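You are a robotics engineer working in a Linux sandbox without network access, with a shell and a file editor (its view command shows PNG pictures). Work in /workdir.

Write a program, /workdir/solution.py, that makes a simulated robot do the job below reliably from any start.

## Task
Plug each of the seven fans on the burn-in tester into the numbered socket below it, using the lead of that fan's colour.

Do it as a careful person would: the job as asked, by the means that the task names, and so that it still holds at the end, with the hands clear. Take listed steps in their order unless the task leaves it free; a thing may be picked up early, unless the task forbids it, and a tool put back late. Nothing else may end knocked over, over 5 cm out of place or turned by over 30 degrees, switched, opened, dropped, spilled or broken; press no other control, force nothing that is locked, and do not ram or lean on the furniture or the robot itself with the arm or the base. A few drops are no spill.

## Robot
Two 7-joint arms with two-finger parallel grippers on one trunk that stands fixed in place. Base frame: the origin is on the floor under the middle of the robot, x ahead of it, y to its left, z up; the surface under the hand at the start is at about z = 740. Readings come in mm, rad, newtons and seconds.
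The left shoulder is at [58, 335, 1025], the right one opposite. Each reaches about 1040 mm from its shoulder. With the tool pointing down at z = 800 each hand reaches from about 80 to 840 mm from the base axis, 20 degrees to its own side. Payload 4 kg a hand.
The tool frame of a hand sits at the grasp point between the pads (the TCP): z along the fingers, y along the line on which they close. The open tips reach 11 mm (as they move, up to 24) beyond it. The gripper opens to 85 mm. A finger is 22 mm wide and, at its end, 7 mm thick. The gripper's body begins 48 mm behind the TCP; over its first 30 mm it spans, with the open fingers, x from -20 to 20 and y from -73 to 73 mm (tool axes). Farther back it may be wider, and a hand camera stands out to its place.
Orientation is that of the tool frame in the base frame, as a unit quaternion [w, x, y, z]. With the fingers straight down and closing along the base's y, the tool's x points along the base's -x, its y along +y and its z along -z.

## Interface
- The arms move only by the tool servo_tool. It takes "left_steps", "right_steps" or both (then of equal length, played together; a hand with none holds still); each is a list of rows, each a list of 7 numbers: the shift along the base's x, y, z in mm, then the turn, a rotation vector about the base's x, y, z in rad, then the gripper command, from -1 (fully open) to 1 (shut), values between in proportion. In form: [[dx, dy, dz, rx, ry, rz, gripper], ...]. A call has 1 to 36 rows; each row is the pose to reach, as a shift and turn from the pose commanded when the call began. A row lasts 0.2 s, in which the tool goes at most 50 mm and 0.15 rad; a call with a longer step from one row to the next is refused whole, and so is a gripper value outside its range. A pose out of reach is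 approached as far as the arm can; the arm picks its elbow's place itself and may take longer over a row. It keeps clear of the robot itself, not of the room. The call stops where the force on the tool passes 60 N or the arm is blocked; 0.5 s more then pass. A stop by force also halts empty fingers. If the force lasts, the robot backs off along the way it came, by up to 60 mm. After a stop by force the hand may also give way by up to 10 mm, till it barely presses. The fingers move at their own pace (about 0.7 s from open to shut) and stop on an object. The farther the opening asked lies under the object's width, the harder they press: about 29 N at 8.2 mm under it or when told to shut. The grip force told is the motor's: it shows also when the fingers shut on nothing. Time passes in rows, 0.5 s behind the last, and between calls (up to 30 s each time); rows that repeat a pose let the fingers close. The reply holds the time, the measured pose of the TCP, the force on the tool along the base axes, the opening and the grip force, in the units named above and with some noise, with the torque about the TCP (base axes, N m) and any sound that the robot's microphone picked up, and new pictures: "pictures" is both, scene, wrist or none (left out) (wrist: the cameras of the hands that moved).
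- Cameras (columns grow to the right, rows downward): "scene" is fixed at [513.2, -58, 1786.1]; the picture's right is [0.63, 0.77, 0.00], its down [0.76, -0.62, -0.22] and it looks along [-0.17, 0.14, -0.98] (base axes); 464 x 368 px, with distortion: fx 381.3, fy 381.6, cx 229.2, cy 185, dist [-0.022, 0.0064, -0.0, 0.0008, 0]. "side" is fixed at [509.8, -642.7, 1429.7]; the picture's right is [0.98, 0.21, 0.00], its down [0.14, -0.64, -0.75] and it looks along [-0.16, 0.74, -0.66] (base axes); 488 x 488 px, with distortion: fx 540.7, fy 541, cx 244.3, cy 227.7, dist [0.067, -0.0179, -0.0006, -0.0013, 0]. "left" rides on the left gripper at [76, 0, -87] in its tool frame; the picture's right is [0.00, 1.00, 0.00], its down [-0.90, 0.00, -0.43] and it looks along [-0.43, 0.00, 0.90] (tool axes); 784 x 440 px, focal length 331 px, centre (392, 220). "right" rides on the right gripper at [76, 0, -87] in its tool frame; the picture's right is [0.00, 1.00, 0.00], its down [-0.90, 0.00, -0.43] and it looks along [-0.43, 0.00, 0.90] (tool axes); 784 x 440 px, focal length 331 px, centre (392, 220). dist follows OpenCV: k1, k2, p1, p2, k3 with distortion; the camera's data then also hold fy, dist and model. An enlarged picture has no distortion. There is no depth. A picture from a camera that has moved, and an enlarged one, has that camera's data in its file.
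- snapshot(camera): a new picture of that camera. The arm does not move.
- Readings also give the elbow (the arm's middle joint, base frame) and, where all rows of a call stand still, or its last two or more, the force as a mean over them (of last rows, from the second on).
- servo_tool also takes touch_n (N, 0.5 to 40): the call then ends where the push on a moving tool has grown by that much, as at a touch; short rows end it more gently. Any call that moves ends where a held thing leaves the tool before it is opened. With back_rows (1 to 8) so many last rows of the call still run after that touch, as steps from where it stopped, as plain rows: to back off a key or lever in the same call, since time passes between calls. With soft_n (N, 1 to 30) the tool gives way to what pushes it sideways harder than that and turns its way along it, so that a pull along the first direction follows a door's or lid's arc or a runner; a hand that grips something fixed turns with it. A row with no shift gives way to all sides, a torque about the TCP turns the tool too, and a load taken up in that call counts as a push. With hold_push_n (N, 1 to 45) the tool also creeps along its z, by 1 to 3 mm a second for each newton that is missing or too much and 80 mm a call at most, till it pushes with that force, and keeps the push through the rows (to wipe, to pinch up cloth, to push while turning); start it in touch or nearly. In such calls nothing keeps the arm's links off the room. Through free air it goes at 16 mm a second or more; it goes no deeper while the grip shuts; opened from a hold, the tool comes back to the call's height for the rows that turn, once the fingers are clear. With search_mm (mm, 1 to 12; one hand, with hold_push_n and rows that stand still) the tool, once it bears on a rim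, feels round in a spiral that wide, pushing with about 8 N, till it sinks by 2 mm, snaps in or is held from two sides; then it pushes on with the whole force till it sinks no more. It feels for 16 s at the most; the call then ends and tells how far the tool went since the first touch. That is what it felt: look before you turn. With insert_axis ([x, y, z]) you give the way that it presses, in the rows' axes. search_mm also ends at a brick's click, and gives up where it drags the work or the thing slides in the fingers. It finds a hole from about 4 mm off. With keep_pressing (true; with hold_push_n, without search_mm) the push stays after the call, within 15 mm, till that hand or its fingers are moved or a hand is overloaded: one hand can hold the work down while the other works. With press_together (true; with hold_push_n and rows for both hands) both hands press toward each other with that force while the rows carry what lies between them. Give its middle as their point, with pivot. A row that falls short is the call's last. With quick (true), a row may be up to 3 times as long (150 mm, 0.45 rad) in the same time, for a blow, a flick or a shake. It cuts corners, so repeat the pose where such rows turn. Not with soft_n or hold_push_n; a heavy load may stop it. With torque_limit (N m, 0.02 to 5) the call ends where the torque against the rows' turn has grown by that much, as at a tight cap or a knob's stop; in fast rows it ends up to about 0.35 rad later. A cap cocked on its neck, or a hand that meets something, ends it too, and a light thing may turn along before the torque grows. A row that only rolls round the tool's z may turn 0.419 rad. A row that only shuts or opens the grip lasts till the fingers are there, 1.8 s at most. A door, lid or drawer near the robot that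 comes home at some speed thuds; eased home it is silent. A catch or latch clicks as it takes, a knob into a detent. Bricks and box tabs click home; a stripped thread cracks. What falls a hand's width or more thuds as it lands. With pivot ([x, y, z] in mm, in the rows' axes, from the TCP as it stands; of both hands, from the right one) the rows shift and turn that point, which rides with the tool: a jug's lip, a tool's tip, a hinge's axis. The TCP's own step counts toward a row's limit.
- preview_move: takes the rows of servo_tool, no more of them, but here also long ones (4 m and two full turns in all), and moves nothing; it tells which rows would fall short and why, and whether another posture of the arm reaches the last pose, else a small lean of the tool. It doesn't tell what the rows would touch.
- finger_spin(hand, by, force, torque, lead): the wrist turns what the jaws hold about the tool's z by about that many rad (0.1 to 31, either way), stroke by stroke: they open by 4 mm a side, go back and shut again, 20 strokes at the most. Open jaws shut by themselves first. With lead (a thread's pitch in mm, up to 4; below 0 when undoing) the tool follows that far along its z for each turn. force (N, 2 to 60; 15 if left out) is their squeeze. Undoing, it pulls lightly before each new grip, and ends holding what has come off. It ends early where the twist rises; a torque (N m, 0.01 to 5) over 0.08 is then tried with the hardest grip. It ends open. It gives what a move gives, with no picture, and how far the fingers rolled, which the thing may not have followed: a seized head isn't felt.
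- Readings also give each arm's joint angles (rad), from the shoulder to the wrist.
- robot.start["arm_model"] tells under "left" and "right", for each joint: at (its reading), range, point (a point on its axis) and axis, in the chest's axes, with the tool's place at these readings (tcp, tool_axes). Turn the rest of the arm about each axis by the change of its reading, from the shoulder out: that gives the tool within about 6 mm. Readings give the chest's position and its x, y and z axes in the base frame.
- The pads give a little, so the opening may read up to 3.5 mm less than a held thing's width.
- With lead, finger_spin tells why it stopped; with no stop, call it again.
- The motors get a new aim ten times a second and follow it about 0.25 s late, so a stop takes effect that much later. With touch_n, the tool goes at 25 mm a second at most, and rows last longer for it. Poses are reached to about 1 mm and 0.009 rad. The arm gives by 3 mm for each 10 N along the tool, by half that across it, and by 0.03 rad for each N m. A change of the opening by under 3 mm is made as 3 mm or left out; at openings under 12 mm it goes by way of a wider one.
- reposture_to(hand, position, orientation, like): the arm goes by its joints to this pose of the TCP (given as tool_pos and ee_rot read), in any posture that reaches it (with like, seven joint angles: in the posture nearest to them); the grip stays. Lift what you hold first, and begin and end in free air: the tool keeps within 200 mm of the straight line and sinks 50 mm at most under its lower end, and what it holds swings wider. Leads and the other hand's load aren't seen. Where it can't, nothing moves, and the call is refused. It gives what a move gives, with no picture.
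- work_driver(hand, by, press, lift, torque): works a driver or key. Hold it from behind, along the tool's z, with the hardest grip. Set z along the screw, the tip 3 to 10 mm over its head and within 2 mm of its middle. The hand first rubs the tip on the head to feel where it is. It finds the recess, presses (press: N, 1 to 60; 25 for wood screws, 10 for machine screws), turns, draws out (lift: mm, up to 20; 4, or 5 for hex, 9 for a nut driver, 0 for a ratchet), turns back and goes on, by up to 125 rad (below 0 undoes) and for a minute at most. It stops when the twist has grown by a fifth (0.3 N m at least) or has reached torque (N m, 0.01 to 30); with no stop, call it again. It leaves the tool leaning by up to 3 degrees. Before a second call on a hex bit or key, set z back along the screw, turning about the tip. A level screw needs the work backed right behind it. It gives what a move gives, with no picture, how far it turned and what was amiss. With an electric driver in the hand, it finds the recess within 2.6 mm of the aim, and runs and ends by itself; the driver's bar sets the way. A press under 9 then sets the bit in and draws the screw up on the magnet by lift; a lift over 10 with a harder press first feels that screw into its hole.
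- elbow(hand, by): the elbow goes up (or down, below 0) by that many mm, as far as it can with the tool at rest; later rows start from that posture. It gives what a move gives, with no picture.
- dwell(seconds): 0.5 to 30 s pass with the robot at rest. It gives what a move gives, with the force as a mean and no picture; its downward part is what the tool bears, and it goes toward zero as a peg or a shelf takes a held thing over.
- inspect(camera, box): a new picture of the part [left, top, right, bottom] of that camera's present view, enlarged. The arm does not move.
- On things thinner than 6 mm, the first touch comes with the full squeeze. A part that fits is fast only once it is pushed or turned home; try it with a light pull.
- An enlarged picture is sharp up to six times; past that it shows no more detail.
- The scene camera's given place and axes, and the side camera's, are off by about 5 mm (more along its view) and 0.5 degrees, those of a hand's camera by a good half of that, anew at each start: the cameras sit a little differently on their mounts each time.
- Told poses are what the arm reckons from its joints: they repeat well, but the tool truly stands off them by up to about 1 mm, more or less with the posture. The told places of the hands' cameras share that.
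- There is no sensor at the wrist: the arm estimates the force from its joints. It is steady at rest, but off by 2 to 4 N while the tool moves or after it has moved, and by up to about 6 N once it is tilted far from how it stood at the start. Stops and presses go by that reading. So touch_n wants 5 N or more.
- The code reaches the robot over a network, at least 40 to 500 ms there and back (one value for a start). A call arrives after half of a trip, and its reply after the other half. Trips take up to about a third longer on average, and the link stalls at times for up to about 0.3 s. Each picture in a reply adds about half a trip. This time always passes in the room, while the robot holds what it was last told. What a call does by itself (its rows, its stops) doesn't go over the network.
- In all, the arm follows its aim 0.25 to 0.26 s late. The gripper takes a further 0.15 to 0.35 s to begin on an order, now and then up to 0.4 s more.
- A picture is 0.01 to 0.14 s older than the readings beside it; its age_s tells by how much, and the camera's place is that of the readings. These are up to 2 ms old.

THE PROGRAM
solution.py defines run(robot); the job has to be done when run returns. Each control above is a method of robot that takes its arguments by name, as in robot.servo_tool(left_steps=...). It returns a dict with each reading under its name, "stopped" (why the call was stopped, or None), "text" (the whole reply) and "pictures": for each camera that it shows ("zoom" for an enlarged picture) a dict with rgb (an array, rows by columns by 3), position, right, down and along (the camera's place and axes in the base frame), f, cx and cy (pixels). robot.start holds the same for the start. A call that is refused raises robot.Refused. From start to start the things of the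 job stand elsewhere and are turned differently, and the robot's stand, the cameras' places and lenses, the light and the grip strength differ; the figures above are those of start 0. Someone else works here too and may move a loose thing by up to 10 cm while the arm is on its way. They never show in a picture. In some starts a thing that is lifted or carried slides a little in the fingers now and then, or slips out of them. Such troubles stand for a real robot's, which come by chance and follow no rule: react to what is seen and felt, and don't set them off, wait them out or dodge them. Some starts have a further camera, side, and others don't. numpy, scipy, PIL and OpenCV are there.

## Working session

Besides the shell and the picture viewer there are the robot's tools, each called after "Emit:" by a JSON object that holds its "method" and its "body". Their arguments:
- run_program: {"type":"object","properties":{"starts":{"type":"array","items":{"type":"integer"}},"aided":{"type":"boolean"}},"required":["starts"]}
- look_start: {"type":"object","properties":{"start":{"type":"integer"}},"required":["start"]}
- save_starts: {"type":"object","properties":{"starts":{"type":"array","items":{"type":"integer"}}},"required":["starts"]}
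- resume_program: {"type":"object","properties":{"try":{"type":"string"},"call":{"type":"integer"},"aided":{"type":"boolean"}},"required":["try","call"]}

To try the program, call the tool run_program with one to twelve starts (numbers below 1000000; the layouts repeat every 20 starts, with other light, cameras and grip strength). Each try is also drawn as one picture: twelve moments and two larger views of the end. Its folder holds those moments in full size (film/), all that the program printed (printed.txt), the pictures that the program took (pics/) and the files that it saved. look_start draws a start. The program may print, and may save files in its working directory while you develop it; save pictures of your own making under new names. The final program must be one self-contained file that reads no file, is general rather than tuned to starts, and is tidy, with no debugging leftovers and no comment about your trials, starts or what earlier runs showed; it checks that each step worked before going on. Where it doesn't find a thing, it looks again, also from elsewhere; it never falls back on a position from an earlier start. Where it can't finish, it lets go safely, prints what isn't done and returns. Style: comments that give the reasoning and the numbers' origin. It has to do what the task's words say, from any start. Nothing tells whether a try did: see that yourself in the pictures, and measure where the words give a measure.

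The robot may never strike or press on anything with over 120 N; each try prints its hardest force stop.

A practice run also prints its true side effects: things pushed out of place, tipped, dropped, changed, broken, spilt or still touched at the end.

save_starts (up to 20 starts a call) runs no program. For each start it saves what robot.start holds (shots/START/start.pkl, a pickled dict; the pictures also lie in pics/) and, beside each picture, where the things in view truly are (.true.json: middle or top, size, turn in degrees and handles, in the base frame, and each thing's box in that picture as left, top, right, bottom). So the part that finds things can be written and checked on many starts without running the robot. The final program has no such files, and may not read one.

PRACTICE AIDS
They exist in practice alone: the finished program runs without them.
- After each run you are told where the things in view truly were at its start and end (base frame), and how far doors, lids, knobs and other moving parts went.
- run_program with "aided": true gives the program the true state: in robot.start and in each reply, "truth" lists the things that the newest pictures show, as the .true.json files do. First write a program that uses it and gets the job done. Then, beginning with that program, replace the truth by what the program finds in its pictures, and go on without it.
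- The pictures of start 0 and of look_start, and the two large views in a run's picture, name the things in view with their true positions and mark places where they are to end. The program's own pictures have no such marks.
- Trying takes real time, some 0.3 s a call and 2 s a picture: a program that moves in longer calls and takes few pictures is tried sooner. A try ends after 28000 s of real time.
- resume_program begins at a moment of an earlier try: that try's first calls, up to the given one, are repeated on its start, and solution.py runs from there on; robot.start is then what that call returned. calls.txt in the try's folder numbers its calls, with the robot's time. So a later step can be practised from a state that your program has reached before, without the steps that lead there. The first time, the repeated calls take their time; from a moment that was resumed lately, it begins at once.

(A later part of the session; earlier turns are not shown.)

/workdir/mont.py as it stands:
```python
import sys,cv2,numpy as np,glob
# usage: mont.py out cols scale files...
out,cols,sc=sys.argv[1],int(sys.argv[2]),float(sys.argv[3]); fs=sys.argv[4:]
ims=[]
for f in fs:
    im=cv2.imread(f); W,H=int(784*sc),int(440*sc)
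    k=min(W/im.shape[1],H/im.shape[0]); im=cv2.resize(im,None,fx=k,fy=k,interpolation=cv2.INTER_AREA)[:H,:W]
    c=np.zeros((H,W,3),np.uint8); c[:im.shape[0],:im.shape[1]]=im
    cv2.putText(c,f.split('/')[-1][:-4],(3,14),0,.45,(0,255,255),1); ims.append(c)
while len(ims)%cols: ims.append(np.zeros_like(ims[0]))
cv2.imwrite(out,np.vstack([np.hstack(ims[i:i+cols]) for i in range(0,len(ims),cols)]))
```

Emit:
{"method": "run_program", "body": {"starts": [1,2,3,4,5,6,7,8,9,10]}}

```text
start 1: the program ran to its end; ended at 54 s after 22 calls; force stops 0; side effects: none; picture: runs/011_start1/film.png
truly, at the start (base frame, mm): test lead middle [295.0, 238.0, 743.0]; wide plug middle [375.0, 239.0, 744.0], turned -106.0 degrees; small plug middle [360.0, 193.0, 745.0], turned -108.0 degrees; test lead middle [356.0, 188.0, 742.0]; wide plug middle [434.0, 202.0, 744.0], turned -95.0 degrees; small plug middle [430.0, 162.0, 744.0], turned -94.0 degrees; test lead middle [321.0, 61.0, 742.0]; wide plug middle [395.0, 88.0, 744.0], turned -84.0 degrees; small plug middle [399.0, 48.0, 744.0], turned -84.0 degrees; test lead middle [363.0, -26.0, 742.0]; wide plug middle [438.0, -3.0, 744.0], turned -88.0 degrees; small plug middle [439.0, -43.0, 744.0], turned -88.0 degrees; test lead middle [306.0, -105.0, 742.0]; wide plug middle [381.0, -80.0, 744.0], turned -86.0 degrees; small plug middle [384.0, -119.0, 744.0], turned -86.0 degrees; test lead middle [351.0, -175.0, 742.0]
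truly, at the end (base frame, mm): test lead middle [295.0, 238.0, 743.0]; wide plug middle [375.0, 239.0, 744.0], turned -106.0 degrees; small plug middle [360.0, 193.0, 745.0], turned -108.0 degrees; test lead middle [356.0, 188.0, 742.0]; wide plug middle [434.0, 202.0, 744.0], turned -95.0 degrees; small plug middle [430.0, 162.0, 744.0], turned -94.0 degrees; test lead middle [321.0, 61.0, 742.0]; wide plug middle [395.0, 88.0, 744.0], turned -84.0 degrees; small plug middle [399.0, 48.0, 744.0], turned -84.0 degrees; test lead middle [363.0, -26.0, 742.0]; wide plug middle [438.0, -3.0, 744.0], turned -88.0 degrees; small plug middle [439.0, -43.0, 744.0], turned -88.0 degrees; test lead middle [306.0, -105.0, 742.0]; wide plug middle [381.0, -80.0, 744.0], turned -86.0 degrees; small plug middle [384.0, -119.0, 744.0], turned -86.0 degrees; test lead middle [351.0, -175.0, 742.0]

start 2: the program crashed; ended at 4 s after 2 calls; force stops 0; side effects: none; picture: runs/011_start2/film.png
truly, at the start (base frame, mm): test lead middle [493.0, 320.0, 742.0]; wide plug middle [572.0, 328.0, 744.0], turned -100.0 degrees; small plug middle [565.0, 288.0, 744.0], turned -100.0 degrees; test lead middle [498.0, 198.0, 742.0]; wide plug middle [574.0, 216.0, 744.0], turned -92.0 degrees; small plug middle [573.0, 176.0, 744.0], turned -92.0 degrees; test lead middle [527.0, 119.0, 742.0]; wide plug middle [603.0, 144.0, 744.0], turned -87.0 degrees; small plug middle [605.0, 104.0, 744.0], turned -87.0 degrees; test lead middle [511.0, 66.0, 742.0]; wide plug middle [590.0, 66.0, 744.0], turned -105.0 degrees; small plug middle [580.0, 27.0, 744.0], turned -105.0 degrees; test lead middle [450.0, -63.0, 742.0]; wide plug middle [525.0, -38.0, 744.0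], turned -86.0 degrees; small plug middle [527.0, -78.0, 744.0], turned -86.0 degrees; test lead middle [511.0, -108.0, 742.0]
truly, at the end (base frame, mm): test lead middle [493.0, 320.0, 742.0]; wide plug middle [572.0, 328.0, 744.0], turned -100.0 degrees; small plug middle [565.0, 288.0, 744.0], turned -100.0 degrees; test lead middle [498.0, 198.0, 742.0]; wide plug middle [574.0, 216.0, 744.0], turned -92.0 degrees; small plug middle [573.0, 176.0, 744.0], turned -92.0 degrees; test lead middle [527.0, 119.0, 742.0]; wide plug middle [603.0, 144.0, 744.0], turned -87.0 degrees; small plug middle [605.0, 104.0, 744.0], turned -87.0 degrees; test lead middle [511.0, 66.0, 742.0]; wide plug middle [590.0, 66.0, 744.0], turned -105.0 degrees; small plug middle [580.0, 27.0, 744.0], turned -105.0 degrees; test lead middle [450.0, -63.0, 742.0]; wide plug middle [525.0, -38.0, 744.0], turned -86.0 degrees; small plug middle [527.0, -78.0, 744.0], turned -86.0 degrees; test lead middle [511.0, -108.0, 742.0]
Traceback (most recent call last):
  File "solution.py", line 694, in run
    j=Job(robot); j.survey()
                  ~~~~~~~~^^
  File "solution.py", line 558, in survey
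    raise Trouble("the tester was not found")
<run_path>.Trouble: the tester was not found

start 3: the program crashed; ended at 33 s after 14 calls; force stops 0; side effects: none; picture: runs/011_start3/film.png
truly, at the start (base frame, mm): test lead middle [391.0, 302.0, 742.0]; wide plug middle [468.0, 288.0, 744.0], turned -115.0 degrees; small plug middle [451.0, 252.0, 744.0], turned -115.0 degrees; test lead middle [417.0, 191.0, 742.0]; wide plug middle [495.0, 203.0, 744.0], turned -97.0 degrees; small plug middle [491.0, 163.0, 744.0], turned -97.0 degrees; test lead middle [436.0, 108.0, 742.0]; wide plug middle [513.0, 126.0, 744.0], turned -91.0 degrees; small plug middle [512.0, 86.0, 744.0], turned -91.0 degrees; test lead middle [426.0, 23.0, 742.0]; wide plug middle [502.0, 43.0, 744.0], turned -90.0 degrees; small plug middle [502.0, 3.0, 744.0], turned -90.0 degrees; test lead middle [473.0, -69.0, 742.0]; wide plug middle [542.0, -32.0, 744.0], turned -77.0 degrees; small plug middle [551.0, -71.0, 744.0], turned -77.0 degrees; test lead middle [434.0, -142.0, 742.0]
truly, at the end (base frame, mm): test lead middle [391.0, 302.0, 742.0]; wide plug middle [468.0, 288.0, 744.0], turned -115.0 degrees; small plug middle [451.0, 252.0, 744.0], turned -115.0 degrees; test lead middle [417.0, 191.0, 742.0]; wide plug middle [495.0, 203.0, 744.0], turned -97.0 degrees; small plug middle [491.0, 163.0, 744.0], turned -97.0 degrees; test lead middle [436.0, 108.0, 742.0]; wide plug middle [513.0, 126.0, 744.0], turned -91.0 degrees; small plug middle [512.0, 86.0, 744.0], turned -91.0 degrees; test lead middle [426.0, 23.0, 742.0]; wide plug middle [502.0, 43.0, 744.0], turned -90.0 degrees; small plug middle [502.0, 3.0, 744.0], turned -90.0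 degrees; test lead middle [473.0, -69.0, 742.0]; wide plug middle [542.0, -32.0, 744.0], turned -77.0 degrees; small plug middle [551.0, -71.0, 744.0], turned -77.0 degrees; test lead middle [434.0, -142.0, 742.0]
Traceback (most recent call last):
  File "solution.py", line 694, in run
    j=Job(robot); j.survey()
                  ~~~~~~~~^^
  File "solution.py", line 568, in survey
    arm.reach(np.array([x, y * side, z]), turn(*np.radians([swing, pitch])), rest=2, pictures="wrist")
    ~~~~~~~~~^^^^^^^^^^^^^^^^^^^^^^^^^^^^^^^^^^^^^^^^^^^^^^^^^^^^^^^^^^^^^^^^^^^^^^^^^^^^^^^^^^^^^^^^^
  File "solution.py", line 497, in reach
    raise Trouble(f"the {self.side} hand did not get to {np.round(place)}")
<run_path>.Trouble: the right hand did not get to [-60 -60  65]

start 4: the program ran to its end; ended at 53 s after 22 calls; force stops 0; side effects: none; picture: runs/011_start4/film.png
truly, at the start (base frame, mm): test lead middle [322.0, 401.0, 742.0]; wide plug middle [401.0, 396.0, 744.0], turned -109.0 degrees; small plug middle [387.0, 358.0, 744.0], turned -109.0 degrees; test lead middle [283.0, 247.0, 742.0]; wide plug middle [361.0, 261.0, 744.0], turned -95.0 degrees; small plug middle [357.0, 221.0, 744.0], turned -95.0 degrees; test lead middle [319.0, 170.0, 742.0]; wide plug middle [397.0, 185.0, 744.0], turned -93.0 degrees; small plug middle [394.0, 146.0, 744.0], turned -93.0 degrees; test lead middle [317.0, 50.0, 742.0]; wide plug middle [377.0, 95.0, 744.0], turned -60.0 degrees; small plug middle [397.0, 60.0, 744.0], turned -60.0 degrees; test lead middle [290.0, -5.0, 743.0]; wide plug middle [363.0, 14.0, 744.0], turned -85.0 degrees; small plug middle [366.0, -26.0, 744.0], turned -85.0 degrees; test lead middle [222.0, -41.0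, 742.0]
truly, at the end (base frame, mm): test lead middle [322.0, 401.0, 742.0]; wide plug middle [401.0, 396.0, 744.0], turned -109.0 degrees; small plug middle [387.0, 358.0, 744.0], turned -109.0 degrees; test lead middle [283.0, 247.0, 742.0]; wide plug middle [361.0, 261.0, 744.0], turned -95.0 degrees; small plug middle [357.0, 221.0, 744.0], turned -95.0 degrees; test lead middle [319.0, 170.0, 742.0]; wide plug middle [397.0, 185.0, 744.0], turned -93.0 degrees; small plug middle [394.0, 146.0, 744.0], turned -93.0 degrees; test lead middle [317.0, 50.0, 742.0]; wide plug middle [377.0, 95.0, 744.0], turned -60.0 degrees; small plug middle [397.0, 60.0, 744.0], turned -60.0 degrees; test lead middle [290.0, -5.0, 743.0]; wide plug middle [363.0, 14.0, 744.0], turned -85.0 degrees; small plug middle [366.0, -26.0, 744.0], turned -85.0 degrees; test lead middle [222.0, -41.0, 742.0]

start 5: the program crashed; ended at 38 s after 16 calls; force stops 0; side effects: none; picture: runs/011_start5/film.png
truly, at the start (base frame, mm): test lead middle [365.0, 226.0, 742.0]; wide plug middle [441.0, 244.0, 744.0], turned -92.0 degrees; small plug middle [440.0, 204.0, 744.0], turned -92.0 degrees; test lead middle [310.0, 92.0, 742.0]; wide plug middle [388.0, 106.0, 744.0], turned -95.0 degrees; small plug middle [384.0, 67.0, 744.0], turned -95.0 degrees; test lead middle [411.0, 69.0, 742.0]; wide plug middle [489.0, 82.0, 744.0], turned -95.0 degrees; small plug middle [485.0, 42.0, 744.0], turned -95.0 degrees; test lead middle [390.0, -24.0, 742.0]; wide plug middle [466.0, -1.0, 744.0], turned -89.0 degrees; small plug middle [467.0, -41.0, 744.0], turned -89.0 degrees; test lead middle [391.0, -108.0, 742.0]; wide plug middle [467.0, -84.0,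 744.0], turned -87.0 degrees; small plug middle [469.0, -124.0, 744.0], turned -87.0 degrees; test lead middle [396.0, -177.0, 742.0]
truly, at the end (base frame, mm): test lead middle [365.0, 226.0, 742.0]; wide plug middle [441.0, 244.0, 744.0], turned -92.0 degrees; small plug middle [440.0, 204.0, 744.0], turned -92.0 degrees; test lead middle [310.0, 92.0, 742.0]; wide plug middle [388.0, 106.0, 744.0], turned -95.0 degrees; small plug middle [384.0, 67.0, 744.0], turned -95.0 degrees; test lead middle [411.0, 69.0, 742.0]; wide plug middle [489.0, 82.0, 744.0], turned -95.0 degrees; small plug middle [485.0, 42.0, 744.0], turned -95.0 degrees; test lead middle [390.0, -24.0, 742.0]; wide plug middle [466.0, -1.0, 744.0], turned -89.0 degrees; small plug middle [467.0, -41.0, 744.0], turned -89.0 degrees; test lead middle [391.0, -108.0, 742.0]; wide plug middle [467.0, -84.0, 744.0], turned -87.0 degrees; small plug middle [469.0, -124.0, 744.0], turned -87.0 degrees; test lead middle [396.0, -177.0, 742.0]
Traceback (most recent call last):
  File "solution.py", line 698, in run
    arm.travel(np.array([-55.,y,180]),turn(pitch=-0.15),CLEAR,rest=1,pictures='wrist')
    ~~~~~~~~~~^^^^^^^^^^^^^^^^^^^^^^^^^^^^^^^^^^^^^^^^^^^^^^^^^^^^^^^^^^^^^^^^^^^^^^^^
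  File "solution.py", line 502, in travel
    self.reach([*self.place[:2], height])
    ~~~~~~~~~~^^^^^^^^^^^^^^^^^^^^^^^^^^^
  File "solution.py", line 497, in reach
    raise Trouble(f"the {self.side} hand did not get to {np.round(place)}")
<run_path>.Trouble: the right hand did not get to [-11. -41. 150.]

start 6: the program ran to its end; ended at 55 s after 22 calls; force stops 0; side effects: none; picture: runs/011_start6/film.png
truly, at the start (base frame, mm): test lead middle [331.0, 259.0, 742.0]; wide plug middle [405.0, 288.0, 744.0], turned -84.0 degrees; small plug middle [409.0, 249.0, 744.0], turned -84.0 degrees; test lead middle [357.0, 167.0, 742.0]; wide plug middle [426.0, 206.0, 744.0], turned -76.0 degrees; small plug middle [436.0, 167.0, 744.0], turned -76.0 degrees; test lead middle [423.0, 102.0, 742.0]; wide plug middle [494.0, 138.0, 744.0], turned -78.0 degrees; small plug middle [502.0, 99.0, 744.0], turned -78.0 degrees; test lead middle [354.0, 43.0, 743.0]; wide plug middle [430.0, 63.0, 744.0], turned -91.0 degrees; small plug middle [430.0, 22.0, 745.0], turned -91.0 degrees; test lead middle [425.0, 26.0, 742.0]; wide plug middle [501.0, 47.0, 744.0], turned -89.0 degrees; small plug middle [501.0, 7.0, 744.0], turned -89.0 degrees; test lead middle [396.0, -166.0, 742.0]
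truly, at the end (base frame, mm): test lead middle [331.0, 259.0, 742.0]; wide plug middle [405.0, 288.0, 744.0], turned -84.0 degrees; small plug middle [409.0, 249.0, 744.0], turned -84.0 degrees; test lead middle [357.0, 167.0, 742.0]; wide plug middle [426.0, 206.0, 744.0], turned -76.0 degrees; small plug middle [436.0, 167.0, 744.0], turned -76.0 degrees; test lead middle [423.0, 102.0, 742.0]; wide plug middle [494.0, 138.0, 744.0], turned -78.0 degrees; small plug middle [502.0, 99.0, 744.0], turned -78.0 degrees; test lead middle [354.0, 43.0, 743.0]; wide plug middle [430.0, 63.0, 744.0], turned -91.0 degrees; small plug middle [430.0, 22.0, 745.0], turned -91.0 degrees; test lead middle [425.0, 26.0, 742.0]; wide plug middle [501.0, 47.0, 744.0], turned -89.0 degrees; small plug middle [501.0, 7.0, 744.0], turned -89.0 degrees; test lead middle [396.0, -166.0, 742.0]

start 7: the program ran to its end; ended at 52 s after 22 calls; force stops 0; side effects: none; picture: runs/011_start7/film.png
truly, at the start (base frame, mm): test lead middle [393.0, 230.0, 742.0]; wide plug middle [443.0, 292.0, 744.0], turned -53.0 degrees; small plug middle [466.0, 260.0, 744.0], turned -54.0 degrees; test lead middle [375.0, 189.0, 744.0]; wide plug middle [450.0, 211.0, 745.0], turned -89.0 degrees; small plug middle [452.0, 170.0, 744.0], turned -90.0 degrees; test lead middle [396.0, 126.0, 742.0]; wide plug middle [475.0, 133.0, 744.0], turned -100.0 degrees; small plug middle [468.0, 93.0, 744.0], turned -100.0 degrees; test lead middle [374.0, 46.0, 742.0]; wide plug middle [453.0, 45.0, 744.0], turned -106.0 degrees; small plug middle [441.0, 7.0, 744.0], turned -106.0 degrees; test lead middle [372.0, -46.0, 742.0]; wide plug middle [450.0, -37.0, 744.0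], turned -98.0 degrees; small plug middle [445.0, -76.0, 744.0], turned -98.0 degrees; test lead middle [351.0, -119.0, 742.0]
truly, at the end (base frame, mm): test lead middle [393.0, 230.0, 742.0]; wide plug middle [443.0, 292.0, 744.0], turned -53.0 degrees; small plug middle [466.0, 260.0, 744.0], turned -54.0 degrees; test lead middle [375.0, 189.0, 744.0]; wide plug middle [450.0, 211.0, 745.0], turned -89.0 degrees; small plug middle [452.0, 170.0, 744.0], turned -90.0 degrees; test lead middle [396.0, 126.0, 742.0]; wide plug middle [475.0, 133.0, 744.0], turned -100.0 degrees; small plug middle [468.0, 93.0, 744.0], turned -100.0 degrees; test lead middle [374.0, 46.0, 742.0]; wide plug middle [453.0, 45.0, 744.0], turned -106.0 degrees; small plug middle [441.0, 7.0, 744.0], turned -106.0 degrees; test lead middle [372.0, -46.0, 742.0]; wide plug middle [450.0, -37.0, 744.0], turned -98.0 degrees; small plug middle [445.0, -76.0, 744.0], turned -98.0 degrees; test lead middle [351.0, -119.0, 742.0]

start 8: the program ran to its end; ended at 53 s after 22 calls; force stops 0; side effects: none; picture: runs/011_start8/film.png
truly, at the start (base frame, mm): test lead middle [402.0, 320.0, 742.0]; wide plug middle [469.0, 361.0, 744.0], turned -73.0 degrees; small plug middle [481.0, 323.0, 744.0], turned -73.0 degrees; test lead middle [365.0, 267.0, 742.0]; wide plug middle [444.0, 267.0, 744.0], turned -105.0 degrees; small plug middle [433.0, 229.0, 744.0], turned -105.0 degrees; test lead middle [420.0, 204.0, 742.0]; wide plug middle [499.0, 183.0, 744.0], turned -128.0 degrees; small plug middle [474.0, 152.0, 744.0], turned -128.0 degrees; test lead middle [359.0, 72.0, 742.0]; wide plug middle [430.0, 108.0, 744.0], turned -78.0 degrees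; small plug middle [438.0, 69.0, 744.0], turned -78.0 degrees; test lead middle [412.0, -10.0, 742.0]; wide plug middle [482.0, 27.0, 744.0], turned -77.0 degrees; small plug middle [491.0, -12.0, 744.0], turned -77.0 degrees; test lead middle [414.0, -66.0, 742.0]
truly, at the end (base frame, mm): test lead middle [402.0, 320.0, 742.0]; wide plug middle [469.0, 361.0, 744.0], turned -73.0 degrees; small plug middle [481.0, 323.0, 744.0], turned -73.0 degrees; test lead middle [365.0, 267.0, 742.0]; wide plug middle [444.0, 267.0, 744.0], turned -105.0 degrees; small plug middle [433.0, 229.0, 744.0], turned -105.0 degrees; test lead middle [420.0, 204.0, 742.0]; wide plug middle [499.0, 183.0, 744.0], turned -128.0 degrees; small plug middle [474.0, 152.0, 744.0], turned -128.0 degrees; test lead middle [359.0, 72.0, 742.0]; wide plug middle [430.0, 108.0, 744.0], turned -78.0 degrees; small plug middle [438.0, 69.0, 744.0], turned -78.0 degrees; test lead middle [412.0, -10.0, 742.0]; wide plug middle [482.0, 27.0, 744.0], turned -77.0 degrees; small plug middle [491.0, -12.0, 744.0], turned -77.0 degrees; test lead middle [414.0, -66.0, 742.0]

start 9: the program ran to its end; ended at 57 s after 22 calls; force stops 0; side effects: none; picture: runs/011_start9/film.png
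truly, at the start (base frame, mm): test lead middle [379.0, 298.0, 742.0]; wide plug middle [445.0, 345.0, 744.0], turned -69.0 degrees; small plug middle [455.0, 305.0, 744.0], turned -69.0 degrees; test lead middle [348.0, 245.0, 743.0]; wide plug middle [426.0, 241.0, 745.0], turned -108.0 degrees; small plug middle [415.0, 207.0, 744.0], turned -104.0 degrees; test lead middle [442.0, 200.0, 742.0]; wide plug middle [495.0, 262.0, 744.0], turned -81.0 degrees; small plug middle [501.0, 222.0, 744.0], turned -81.0 degrees; test lead middle [394.0, 79.0, 742.0]; wide plug middle [471.0, 96.0, 744.0], turned -93.0 degrees; small plug middle [469.0, 56.0, 744.0], turned -93.0 degrees; test lead middle [421.0, -2.0, 742.0]; wide plug middle [499.0, 13.0, 744.0], turned -94.0 degrees; small plug middle [496.0, -27.0, 744.0], turned -93.0 degrees; test lead middle [355.0, -73.0, 742.0]
truly, at the end (base frame, mm): test lead middle [379.0, 298.0, 742.0]; wide plug middle [445.0, 345.0, 744.0], turned -69.0 degrees; small plug middle [455.0, 305.0, 744.0], turned -69.0 degrees; test lead middle [348.0, 245.0, 743.0]; wide plug middle [426.0, 241.0, 745.0], turned -108.0 degrees; small plug middle [415.0, 207.0, 744.0], turned -104.0 degrees; test lead middle [442.0, 200.0, 742.0]; wide plug middle [495.0, 262.0, 744.0], turned -81.0 degrees; small plug middle [501.0, 222.0, 744.0], turned -81.0 degrees; test lead middle [394.0, 79.0, 742.0]; wide plug middle [471.0, 96.0, 744.0], turned -93.0 degrees; small plug middle [469.0, 56.0, 744.0], turned -93.0 degrees; test lead middle [421.0, -2.0, 742.0]; wide plug middle [499.0, 13.0, 744.0], turned -94.0 degrees; small plug middle [496.0, -27.0, 744.0], turned -93.0 degrees; test lead middle [355.0, -73.0, 742.0]

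start 10: the program ran to its end; ended at 57 s after 22 calls; force stops 0; side effects: none; picture: runs/011_start10/film.png
truly, at the start (base frame, mm): test lead middle [408.0, 381.0, 742.0]; wide plug middle [483.0, 403.0, 744.0], turned -89.0 degrees; small plug middle [484.0, 363.0, 744.0], turned -89.0 degrees; test lead middle [454.0, 259.0, 742.0]; wide plug middle [519.0, 304.0, 744.0], turned -70.0 degrees; small plug middle [532.0, 267.0, 744.0], turned -70.0 degrees; test lead middle [410.0, 192.0, 742.0]; wide plug middle [481.0, 227.0, 744.0], turned -79.0 degrees; small plug middle [488.0, 187.0, 744.0], turned -79.0 degrees; test lead middle [422.0, 115.0, 742.0]; wide plug middle [495.0, 145.0, 744.0], turned -83.0 degrees; small plug middle [500.0, 106.0, 744.0], turned -83.0 degrees; test lead middle [397.0, 43.0, 744.0]; wide plug middle [473.0, 70.0, 744.0], turned -85.0 degrees; small plug middle [474.0, 30.0, 744.0], turned -84.0 degrees; test lead middle [395.0, -5.0, 743.0]
truly, at the end (base frame, mm): test lead middle [408.0, 381.0, 742.0]; wide plug middle [483.0, 403.0, 744.0], turned -89.0 degrees; small plug middle [484.0, 363.0, 744.0], turned -89.0 degrees; test lead middle [454.0, 259.0, 742.0]; wide plug middle [519.0, 304.0, 744.0], turned -70.0 degrees; small plug middle [532.0, 267.0, 744.0], turned -70.0 degrees; test lead middle [410.0, 192.0, 742.0]; wide plug middle [481.0, 227.0, 744.0], turned -79.0 degrees; small plug middle [488.0, 187.0, 744.0], turned -79.0 degrees; test lead middle [422.0, 115.0, 742.0]; wide plug middle [495.0, 145.0, 744.0], turned -83.0 degrees; small plug middle [500.0, 106.0, 744.0], turned -83.0 degrees; test lead middle [397.0, 43.0, 744.0]; wide plug middle [473.0, 70.0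, 744.0], turned -85.0 degrees; small plug middle [474.0, 30.0, 744.0], turned -84.0 degrees; test lead middle [395.0, -5.0, 743.0]
```

Emit:
{"method": "run_program", "body": {"starts": [11,12,13,14,15,16,17,18,19,0]}}

```text
start 11: the program ran to its end; ended at 52 s after 22 calls; force stops 0; side effects: none; picture: runs/012_start11/film.png
truly, at the start (base frame, mm): test lead middle [416.0, 398.0, 742.0]; wide plug middle [497.0, 413.0, 744.0], turned -92.0 degrees; small plug middle [485.0, 372.0, 744.0], turned -91.0 degrees; test lead middle [403.0, 334.0, 742.0]; wide plug middle [476.0, 308.0, 744.0], turned -122.0 degrees; small plug middle [458.0, 277.0, 744.0], turned -126.0 degrees; test lead middle [353.0, 160.0, 742.0]; wide plug middle [430.0, 178.0, 744.0], turned -92.0 degrees; small plug middle [429.0, 138.0, 744.0], turned -92.0 degrees; test lead middle [419.0, 97.0, 742.0]; wide plug middle [495.0, 119.0, 744.0], turned -89.0 degrees; small plug middle [495.0, 79.0, 744.0], turned -89.0 degrees; test lead middle [419.0, -6.0, 742.0]; wide plug middle [494.0, 19.0, 744.0], turned -86.0 degrees; small plug middle [496.0, -21.0, 744.0], turned -86.0 degrees; test lead middle [414.0, -76.0, 742.0]
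truly, at the end (base frame, mm): test lead middle [416.0, 398.0, 742.0]; wide plug middle [497.0, 413.0, 744.0], turned -92.0 degrees; small plug middle [485.0, 372.0, 744.0], turned -91.0 degrees; test lead middle [403.0, 334.0, 742.0]; wide plug middle [476.0, 308.0, 744.0], turned -122.0 degrees; small plug middle [458.0, 277.0, 744.0], turned -126.0 degrees; test lead middle [353.0, 160.0, 742.0]; wide plug middle [430.0, 178.0, 744.0], turned -92.0 degrees; small plug middle [429.0, 138.0, 744.0], turned -92.0 degrees; test lead middle [419.0, 97.0, 742.0]; wide plug middle [495.0, 119.0, 744.0], turned -89.0 degrees; small plug middle [495.0, 79.0, 744.0], turned -89.0 degrees; test lead middle [419.0, -6.0, 742.0]; wide plug middle [494.0, 19.0, 744.0], turned -86.0 degrees; small plug middle [496.0, -21.0, 744.0], turned -86.0 degrees; test lead middle [414.0, -76.0, 742.0]

start 12: the program crashed; ended at 31 s after 14 calls; force stops 0; side effects: none; picture: runs/012_start12/film.png
truly, at the start (base frame, mm): test lead middle [476.0, 381.0, 742.0]; wide plug middle [551.0, 405.0, 744.0], turned -88.0 degrees; small plug middle [552.0, 365.0, 744.0], turned -88.0 degrees; test lead middle [444.0, 281.0, 742.0]; wide plug middle [513.0, 319.0, 744.0], turned -76.0 degrees; small plug middle [523.0, 280.0, 744.0], turned -76.0 degrees; test lead middle [395.0, 173.0, 742.0]; wide plug middle [474.0, 169.0, 744.0], turned -107.0 degrees; small plug middle [462.0, 131.0, 744.0], turned -107.0 degrees; test lead middle [467.0, 102.0, 742.0]; wide plug middle [545.0, 123.0, 744.0], turned -97.0 degrees; small plug middle [540.0, 84.0, 744.0], turned -97.0 degrees; test lead middle [421.0, 0.0, 742.0]; wide plug middle [498.0, 19.0, 744.0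], turned -91.0 degrees; small plug middle [497.0, -21.0, 744.0], turned -90.0 degrees; test lead middle [403.0, -67.0, 742.0]
truly, at the end (base frame, mm): test lead middle [476.0, 381.0, 742.0]; wide plug middle [551.0, 405.0, 744.0], turned -88.0 degrees; small plug middle [552.0, 365.0, 744.0], turned -88.0 degrees; test lead middle [444.0, 281.0, 742.0]; wide plug middle [513.0, 319.0, 744.0], turned -76.0 degrees; small plug middle [523.0, 280.0, 744.0], turned -76.0 degrees; test lead middle [395.0, 173.0, 742.0]; wide plug middle [474.0, 169.0, 744.0], turned -107.0 degrees; small plug middle [462.0, 131.0, 744.0], turned -107.0 degrees; test lead middle [467.0, 102.0, 742.0]; wide plug middle [545.0, 123.0, 744.0], turned -97.0 degrees; small plug middle [540.0, 84.0, 744.0], turned -97.0 degrees; test lead middle [421.0, 0.0, 742.0]; wide plug middle [498.0, 19.0, 744.0], turned -91.0 degrees; small plug middle [497.0, -21.0, 744.0], turned -90.0 degrees; test lead middle [403.0, -67.0, 742.0]
Traceback (most recent call last):
  File "solution.py", line 694, in run
    j=Job(robot); j.survey()
                  ~~~~~~~~^^
  File "solution.py", line 568, in survey
    arm.reach(np.array([x, y * side, z]), turn(*np.radians([swing, pitch])), rest=2, pictures="wrist")
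    ~~~~~~~~~^^^^^^^^^^^^^^^^^^^^^^^^^^^^^^^^^^^^^^^^^^^^^^^^^^^^^^^^^^^^^^^^^^^^^^^^^^^^^^^^^^^^^^^^^
  File "solution.py", line 497, in reach
    raise Trouble(f"the {self.side} hand did not get to {np.round(place)}")
<run_path>.Trouble: the right hand did not get to [-60 -60  65]

start 13: the program crashed; ended at 40 s after 14 calls; force stops 0; side effects: none; picture: runs/012_start13/film.png
truly, at the start (base frame, mm): test lead middle [412.0, 372.0, 742.0]; wide plug middle [490.0, 359.0, 744.0], turned -115.0 degrees; small plug middle [473.0, 323.0, 744.0], turned -115.0 degrees; test lead middle [461.0, 292.0, 742.0]; wide plug middle [539.0, 301.0, 744.0], turned -98.0 degrees; small plug middle [533.0, 262.0, 744.0], turned -98.0 degrees; test lead middle [464.0, 185.0, 742.0]; wide plug middle [540.0, 203.0, 744.0], turned -91.0 degrees; small plug middle [540.0, 163.0, 744.0], turned -91.0 degrees; test lead middle [407.0, 95.0, 742.0]; wide plug middle [482.0, 120.0, 744.0], turned -87.0 degrees; small plug middle [484.0, 80.0, 744.0], turned -87.0 degrees; test lead middle [442.0, 9.0, 742.0]; wide plug middle [516.0, 35.0, 744.0], turned -85.0 degrees; small plug middle [519.0, -5.0, 744.0], turned -85.0 degrees; test lead middle [452.0, -93.0, 742.0]
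truly, at the end (base frame, mm): test lead middle [412.0, 372.0, 742.0]; wide plug middle [490.0, 359.0, 744.0], turned -115.0 degrees; small plug middle [473.0, 323.0, 744.0], turned -115.0 degrees; test lead middle [461.0, 292.0, 742.0]; wide plug middle [539.0, 301.0, 744.0], turned -98.0 degrees; small plug middle [533.0, 262.0, 744.0], turned -98.0 degrees; test lead middle [464.0, 185.0, 742.0]; wide plug middle [540.0, 203.0, 744.0], turned -91.0 degrees; small plug middle [540.0, 163.0, 744.0], turned -91.0 degrees; test lead middle [407.0, 95.0, 742.0]; wide plug middle [482.0, 120.0, 744.0], turned -87.0 degrees; small plug middle [484.0, 80.0, 744.0], turned -87.0 degrees; test lead middle [442.0, 9.0, 742.0]; wide plug middle [516.0, 35.0, 744.0], turned -85.0 degrees; small plug middle [519.0, -5.0, 744.0], turned -85.0 degrees; test lead middle [452.0, -93.0, 742.0]
Traceback (most recent call last):
  File "solution.py", line 694, in run
    j=Job(robot); j.survey()
                  ~~~~~~~~^^
  File "solution.py", line 568, in survey
    arm.reach(np.array([x, y * side, z]), turn(*np.radians([swing, pitch])), rest=2, pictures="wrist")
    ~~~~~~~~~^^^^^^^^^^^^^^^^^^^^^^^^^^^^^^^^^^^^^^^^^^^^^^^^^^^^^^^^^^^^^^^^^^^^^^^^^^^^^^^^^^^^^^^^^
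  File "solution.py", line 497, in reach
    raise Trouble(f"the {self.side} hand did not get to {np.round(place)}")
<run_path>.Trouble: the right hand did not get to [-60 -60  65]

start 14: the program crashed; ended at 4 s after 2 calls; force stops 0; side effects: none; picture: runs/012_start14/film.png
truly, at the start (base frame, mm): test lead middle [288.0, 398.0, 742.0]; wide plug middle [366.0, 389.0, 744.0], turned -112.0 degrees; small plug middle [351.0, 352.0, 744.0], turned -112.0 degrees; test lead middle [362.0, 318.0, 742.0]; wide plug middle [442.0, 322.0, 744.0], turned -105.0 degrees; small plug middle [431.0, 284.0, 744.0], turned -105.0 degrees; test lead middle [342.0, 226.0, 742.0]; wide plug middle [419.0, 241.0, 744.0], turned -93.0 degrees; small plug middle [417.0, 201.0, 744.0], turned -93.0 degrees; test lead middle [331.0, 131.0, 742.0]; wide plug middle [407.0, 150.0, 744.0], turned -91.0 degrees; small plug middle [406.0, 110.0, 744.0], turned -91.0 degrees; test lead middle [304.0, 37.0, 742.0]; wide plug middle [374.0, 73.0, 744.0], turned -77.0 degrees; small plug middle [382.0, 34.0, 744.0], turned -77.0 degrees; test lead middle [343.0, -32.0, 742.0]
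truly, at the end (base frame, mm): test lead middle [288.0, 398.0, 742.0]; wide plug middle [366.0, 389.0, 744.0], turned -112.0 degrees; small plug middle [351.0, 352.0, 744.0], turned -112.0 degrees; test lead middle [362.0, 318.0, 742.0]; wide plug middle [442.0, 322.0, 744.0], turned -105.0 degrees; small plug middle [431.0, 284.0, 744.0], turned -105.0 degrees; test lead middle [342.0, 226.0, 742.0]; wide plug middle [419.0, 241.0, 744.0], turned -93.0 degrees; small plug middle [417.0, 201.0, 744.0], turned -93.0 degrees; test lead middle [331.0, 131.0, 742.0]; wide plug middle [407.0, 150.0, 744.0], turned -91.0 degrees; small plug middle [406.0, 110.0, 744.0], turned -91.0 degrees; test lead middle [304.0, 37.0, 742.0]; wide plug middle [374.0, 73.0, 744.0], turned -77.0 degrees; small plug middle [382.0, 34.0, 744.0], turned -77.0 degrees; test lead middle [343.0, -32.0, 742.0]
Traceback (most recent call last):
  File "solution.py", line 694, in run
    j=Job(robot); j.survey()
                  ~~~~~~~~^^
  File "solution.py", line 558, in survey
    raise Trouble("the tester was not found")
<run_path>.Trouble: the tester was not found

start 15: the program ran to its end; ended at 53 s after 22 calls; force stops 0; side effects: none; picture: runs/012_start15/film.png
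truly, at the start (base frame, mm): test lead middle [431.0, 300.0, 742.0]; wide plug middle [508.0, 281.0, 744.0], turned -119.0 degrees; small plug middle [488.0, 246.0, 744.0], turned -119.0 degrees; test lead middle [399.0, 156.0, 742.0]; wide plug middle [478.0, 164.0, 744.0], turned -99.0 degrees; small plug middle [471.0, 124.0, 744.0], turned -99.0 degrees; test lead middle [390.0, 33.0, 744.0]; wide plug middle [454.0, 82.0, 744.0], turned -66.0 degrees; small plug middle [466.0, 45.0, 744.0], turned -68.0 degrees; test lead middle [393.0, -19.0, 744.0]; wide plug middle [468.0, 0.0, 745.0], turned -90.0 degrees; small plug middle [470.0, -39.0, 744.0], turned -91.0 degrees; test lead middle [419.0, -82.0, 742.0]; wide plug middle [498.0, -86.0, 744.0], turned -107.0 degrees; small plug middle [486.0, -124.0, 744.0], turned -107.0 degrees; test lead middle [389.0, -190.0, 742.0]
truly, at the end (base frame, mm): test lead middle [431.0, 300.0, 742.0]; wide plug middle [508.0, 281.0, 744.0], turned -119.0 degrees; small plug middle [488.0, 246.0, 744.0], turned -119.0 degrees; test lead middle [399.0, 156.0, 742.0]; wide plug middle [478.0, 164.0, 744.0], turned -99.0 degrees; small plug middle [471.0, 124.0, 744.0], turned -99.0 degrees; test lead middle [390.0, 33.0, 744.0]; wide plug middle [454.0, 82.0, 744.0], turned -66.0 degrees; small plug middle [466.0, 45.0, 744.0], turned -68.0 degrees; test lead middle [393.0, -19.0, 744.0]; wide plug middle [468.0, 0.0, 745.0], turned -90.0 degrees; small plug middle [470.0, -39.0, 744.0], turned -91.0 degrees; test lead middle [419.0, -82.0, 742.0]; wide plug middle [498.0, -86.0, 744.0], turned -107.0 degrees; small plug middle [486.0, -124.0, 744.0], turned -107.0 degrees; test lead middle [389.0, -190.0, 742.0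]

start 16: the program ran to its end; ended at 51 s after 22 calls; force stops 0; side effects: none; picture: runs/012_start16/film.png
truly, at the start (base frame, mm): test lead middle [325.0, 387.0, 742.0]; wide plug middle [394.0, 426.0, 744.0], turned -75.0 degrees; small plug middle [404.0, 387.0, 744.0], turned -75.0 degrees; test lead middle [279.0, 305.0, 742.0]; wide plug middle [357.0, 316.0, 744.0], turned -97.0 degrees; small plug middle [352.0, 277.0, 744.0], turned -97.0 degrees; test lead middle [316.0, 175.0, 742.0]; wide plug middle [369.0, 226.0, 744.0], turned -68.0 degrees; small plug middle [397.0, 195.0, 744.0], turned -64.0 degrees; test lead middle [314.0, 151.0, 745.0]; wide plug middle [395.0, 143.0, 745.0], turned -110.0 degrees; small plug middle [377.0, 107.0, 744.0], turned -109.0 degrees; test lead middle [309.0, 65.0, 742.0]; wide plug middle [388.0, 67.0, 744.0], turned -103.0 degrees; small plug middle [379.0, 28.0, 744.0], turned -103.0 degrees; test lead middle [301.0, -38.0, 742.0]
truly, at the end (base frame, mm): test lead middle [325.0, 387.0, 742.0]; wide plug middle [394.0, 426.0, 744.0], turned -75.0 degrees; small plug middle [404.0, 387.0, 744.0], turned -75.0 degrees; test lead middle [279.0, 305.0, 742.0]; wide plug middle [357.0, 316.0, 744.0], turned -97.0 degrees; small plug middle [352.0, 277.0, 744.0], turned -97.0 degrees; test lead middle [316.0, 175.0, 742.0]; wide plug middle [369.0, 226.0, 744.0], turned -68.0 degrees; small plug middle [397.0, 195.0, 744.0], turned -64.0 degrees; test lead middle [314.0, 151.0, 745.0]; wide plug middle [395.0, 143.0, 745.0], turned -110.0 degrees; small plug middle [377.0, 107.0, 744.0], turned -109.0 degrees; test lead middle [309.0, 65.0, 742.0]; wide plug middle [388.0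, 67.0, 744.0], turned -103.0 degrees; small plug middle [379.0, 28.0, 744.0], turned -103.0 degrees; test lead middle [301.0, -38.0, 742.0]

start 17: the program ran to its end; ended at 55 s after 22 calls; force stops 0; side effects: none; picture: runs/012_start17/film.png
truly, at the start (base frame, mm): test lead middle [429.0, 340.0, 742.0]; wide plug middle [507.0, 336.0, 744.0], turned -108.0 degrees; small plug middle [494.0, 298.0, 744.0], turned -108.0 degrees; test lead middle [418.0, 156.0, 742.0]; wide plug middle [473.0, 212.0, 744.0], turned -60.0 degrees; small plug middle [494.0, 178.0, 744.0], turned -59.0 degrees; test lead middle [398.0, 131.0, 744.0]; wide plug middle [476.0, 129.0, 745.0], turned -106.0 degrees; small plug middle [465.0, 90.0, 744.0], turned -109.0 degrees; test lead middle [385.0, 14.0, 742.0]; wide plug middle [458.0, 42.0, 744.0], turned -84.0 degrees; small plug middle [462.0, 2.0, 744.0], turned -84.0 degrees; test lead middle [421.0, -41.0, 742.0]; wide plug middle [499.0, -35.0, 744.0], turned -100.0 degrees; small plug middle [492.0, -74.0, 744.0], turned -100.0 degrees; test lead middle [361.0, -133.0, 742.0]
truly, at the end (base frame, mm): test lead middle [429.0, 340.0, 742.0]; wide plug middle [507.0, 336.0, 744.0], turned -108.0 degrees; small plug middle [494.0, 298.0, 744.0], turned -108.0 degrees; test lead middle [418.0, 156.0, 742.0]; wide plug middle [473.0, 212.0, 744.0], turned -60.0 degrees; small plug middle [494.0, 178.0, 744.0], turned -59.0 degrees; test lead middle [398.0, 131.0, 744.0]; wide plug middle [476.0, 129.0, 745.0], turned -106.0 degrees; small plug middle [465.0, 90.0, 744.0], turned -109.0 degrees; test lead middle [385.0, 14.0, 742.0]; wide plug middle [458.0, 42.0, 744.0], turned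 -84.0 degrees; small plug middle [462.0, 2.0, 744.0], turned -84.0 degrees; test lead middle [421.0, -41.0, 742.0]; wide plug middle [499.0, -35.0, 744.0], turned -100.0 degrees; small plug middle [492.0, -74.0, 744.0], turned -100.0 degrees; test lead middle [361.0, -133.0, 742.0]

start 18: the program crashed; ended at 4 s after 2 calls; force stops 0; side effects: none; picture: runs/012_start18/film.png
truly, at the start (base frame, mm): test lead middle [447.0, 442.0, 742.0]; wide plug middle [526.0, 440.0, 744.0], turned -107.0 degrees; small plug middle [514.0, 402.0, 744.0], turned -107.0 degrees; test lead middle [478.0, 284.0, 742.0]; wide plug middle [553.0, 308.0, 744.0], turned -88.0 degrees; small plug middle [555.0, 268.0, 744.0], turned -88.0 degrees; test lead middle [413.0, 167.0, 742.0]; wide plug middle [467.0, 224.0, 744.0], turned -58.0 degrees; small plug middle [488.0, 190.0, 744.0], turned -58.0 degrees; test lead middle [460.0, 119.0, 742.0]; wide plug middle [533.0, 149.0, 744.0], turned -83.0 degrees; small plug middle [537.0, 110.0, 744.0], turned -83.0 degrees; test lead middle [453.0, 47.0, 742.0]; wide plug middle [530.0, 64.0, 744.0], turned -93.0 degrees; small plug middle [528.0, 24.0, 744.0], turned -93.0 degrees; test lead middle [459.0, -37.0, 742.0]
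truly, at the end (base frame, mm): test lead middle [447.0, 442.0, 742.0]; wide plug middle [526.0, 440.0, 744.0], turned -107.0 degrees; small plug middle [514.0, 402.0, 744.0], turned -107.0 degrees; test lead middle [478.0, 284.0, 742.0]; wide plug middle [553.0, 308.0, 744.0], turned -88.0 degrees; small plug middle [555.0, 268.0, 744.0], turned -88.0 degrees; test lead middle [413.0, 167.0, 742.0]; wide plug middle [467.0, 224.0, 744.0], turned -58.0 degrees; small plug middle [488.0, 190.0, 744.0], turned -58.0 degrees; test lead middle [460.0, 119.0, 742.0]; wide plug middle [533.0, 149.0, 744.0], turned -83.0 degrees; small plug middle [537.0, 110.0, 744.0], turned -83.0 degrees; test lead middle [453.0, 47.0, 742.0]; wide plug middle [530.0, 64.0, 744.0], turned -93.0 degrees; small plug middle [528.0, 24.0, 744.0], turned -93.0 degrees; test lead middle [459.0, -37.0, 742.0]
Traceback (most recent call last):
  File "solution.py", line 694, in run
    j=Job(robot); j.survey()
                  ~~~~~~~~^^
  File "solution.py", line 558, in survey
    raise Trouble("the tester was not found")
<run_path>.Trouble: the tester was not found

start 19: the program ran to its end; ended at 51 s after 22 calls; force stops 0; side effects: none; picture: runs/012_start19/film.png
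truly, at the start (base frame, mm): test lead middle [296.0, 262.0, 742.0]; wide plug middle [375.0, 256.0, 744.0], turned -110.0 degrees; small plug middle [361.0, 218.0, 744.0], turned -110.0 degrees; test lead middle [238.0, 144.0, 742.0]; wide plug middle [316.0, 155.0, 744.0], turned -97.0 degrees; small plug middle [311.0, 115.0, 744.0], turned -97.0 degrees; test lead middle [302.0, 99.0, 742.0]; wide plug middle [383.0, 97.0, 744.0], turned -127.0 degrees; small plug middle [359.0, 65.0, 744.0], turned -127.0 degrees; test lead middle [301.0, 6.0, 742.0]; wide plug middle [380.0, 9.0, 744.0], turned -103.0 degrees; small plug middle [370.0, -30.0, 744.0], turned -103.0 degrees; test lead middle [296.0, -114.0, 742.0]; wide plug middle [371.0, -87.0, 744.0], turned -85.0 degrees; small plug middle [374.0, -127.0, 744.0], turned -85.0 degrees; test lead middle [243.0, -164.0, 742.0]
truly, at the end (base frame, mm): test lead middle [296.0, 262.0, 742.0]; wide plug middle [375.0, 256.0, 744.0], turned -110.0 degrees; small plug middle [361.0, 218.0, 744.0], turned -110.0 degrees; test lead middle [238.0, 144.0, 742.0]; wide plug middle [316.0, 155.0, 744.0], turned -97.0 degrees; small plug middle [311.0, 115.0, 744.0], turned -97.0 degrees; test lead middle [302.0, 99.0, 742.0]; wide plug middle [383.0, 97.0, 744.0], turned -127.0 degrees; small plug middle [359.0, 65.0, 744.0], turned -127.0 degrees; test lead middle [301.0, 6.0, 742.0]; wide plug middle [380.0, 9.0, 744.0], turned -103.0 degrees; small plug middle [370.0, -30.0, 744.0], turned -103.0 degrees; test lead middle [296.0, -114.0, 742.0]; wide plug middle [371.0, -87.0, 744.0], turned -85.0 degrees; small plug middle [374.0, -127.0, 744.0], turned -85.0 degrees; test lead middle [243.0, -164.0, 742.0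]

start 0: the program ran to its end; ended at 53 s after 22 calls; force stops 0; side effects: none; picture: runs/012_start0/film.png
truly, at the start (base frame, mm): test lead middle [360.0, 316.0, 742.0]; wide plug middle [433.0, 346.0, 744.0], turned -83.0 degrees; small plug middle [437.0, 306.0, 744.0], turned -83.0 degrees; test lead middle [369.0, 179.0, 742.0]; wide plug middle [439.0, 215.0, 744.0], turned -78.0 degrees; small plug middle [447.0, 176.0, 744.0], turned -78.0 degrees; test lead middle [358.0, 111.0, 742.0]; wide plug middle [436.0, 128.0, 744.0], turned -92.0 degrees; small plug middle [434.0, 88.0, 744.0], turned -92.0 degrees; test lead middle [342.0, 20.0, 742.0]; wide plug middle [416.0, 48.0, 744.0], turned -84.0 degrees; small plug middle [420.0, 9.0, 744.0], turned -84.0 degrees; test lead middle [316.0, -73.0, 742.0]; wide plug middle [386.0, -36.0, 744.0], turned -77.0 degrees; small plug middle [395.0, -75.0, 744.0], turned -77.0 degrees; test lead middle [340.0, -140.0, 742.0]
truly, at the end (base frame, mm): test lead middle [360.0, 316.0, 742.0]; wide plug middle [433.0, 346.0, 744.0], turned -83.0 degrees; small plug middle [437.0, 306.0, 744.0], turned -83.0 degrees; test lead middle [369.0, 179.0, 742.0]; wide plug middle [439.0, 215.0, 744.0], turned -78.0 degrees; small plug middle [447.0, 176.0, 744.0], turned -78.0 degrees; test lead middle [358.0, 111.0, 742.0]; wide plug middle [436.0, 128.0, 744.0], turned -92.0 degrees; small plug middle [434.0, 88.0, 744.0], turned -92.0 degrees; test lead middle [342.0, 20.0, 742.0]; wide plug middle [416.0, 48.0, 744.0], turned -84.0 degrees; small plug middle [420.0, 9.0, 744.0], turned -84.0 degrees; test lead middle [316.0, -73.0, 742.0]; wide plug middle [386.0, -36.0, 744.0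], turned -77.0 degrees; small plug middle [395.0, -75.0, 744.0], turned -77.0 degrees; test lead middle [340.0, -140.0, 742.0]
```

```bash
cd /workdir && for s in 011_start3 011_start5 012_start13; do cat runs/$s/trace.txt; tail -n 5 runs/$s/calls.txt | cut -c1-260; done; for d in runs/01[12]_*; do echo $d $(grep calib $d/trace.txt | awk '{print $(NF-1), $NF}'); done; python mont.py v/m.png 3 0.7 runs/011_start2/pics/001_left.png runs/012_start14/pics/001_left.png runs/012_start18/pics/001_left.png runs/011_start2/pics/002_right.png runs/012_start14/pics/002_right.png runs/012_start18/pics/002_right.png runs/011_start3/film/*1[12]* runs/012_start13/film/*11*; ls runs/011_start3/film
```

```text
edge (array([588.,  52., 740.]), np.float64(0.0))
calib [ 1.55 -2.06 -5.86  0.    0.   -0.  ] [584.56  49.52 740.9 ] -0.1 29
10 24.6 s servo_tool
11 27.7 s servo_tool
12 29.5 s servo_tool
13 31.7 s servo_tool
14 32.7 s servo_tool
edge (array([538.,  -2., 740.]), np.float64(0.0))
calib [-1.35 -1.27  5.57 -0.   -0.   -0.  ] [535.63   0.51 740.58] -0.1 26
calib [-2.54  0.77  3.92 -0.01 -0.   -0.  ] [536.59  -0.89 741.39] -0.17 29
['pink', 'blue', 'yellow', 'green', 'purple', 'white', 'orange']
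12 29.9 s servo_tool
13 32.2 s servo_tool
14 34.2 s servo_tool
15 36.1 s servo_tool
16 38.4 s servo_tool
edge (array([582., 104., 740.]), np.float64(0.0))
calib [ 1.18  2.69  7.23 -0.   -0.    0.  ] [585.32 100.29 740.98] 0.04 27
10 30.4 s servo_tool
11 34.1 s servo_tool
12 36.5 s servo_tool
13 38.2 s servo_tool
14 39.5 s servo_tool
runs/011_start1 0.13 27 0.09 26
runs/011_start10 0.16 31 0.14 29
runs/011_start2
runs/011_start3 -0.1 29
runs/011_start4 -0.02 27 0.01 28
runs/011_start5 -0.1 26 -0.17 29
runs/011_start6 0.02 28 -0.05 31
runs/011_start7 0.02 27 -0.06 31
runs/011_start8 0.12 28 0.13 31
runs/011_start9 0.0 26 0.05 28
runs/012_start0 -0.05 27 -0.01 27
runs/012_start11 -0.02 26 0.26 26
runs/012_start12 0.04 28
runs/012_start13 0.04 27
runs/012_start14
runs/012_start15 0.13 25 -0.19 28
runs/012_start16 -0.0 29 0.13 31
runs/012_start17 -0.02 28 0.24 29
runs/012_start18
runs/012_start19 0.01 27 -0.03 29
00_0s.png
01_8s.png
02_8s.png
03_14s.png
04_14s.png
05_21s.png
06_21s.png
07_28s.png
08_28s.png
09_33s.png
10_33s.png
11_33s.png
```

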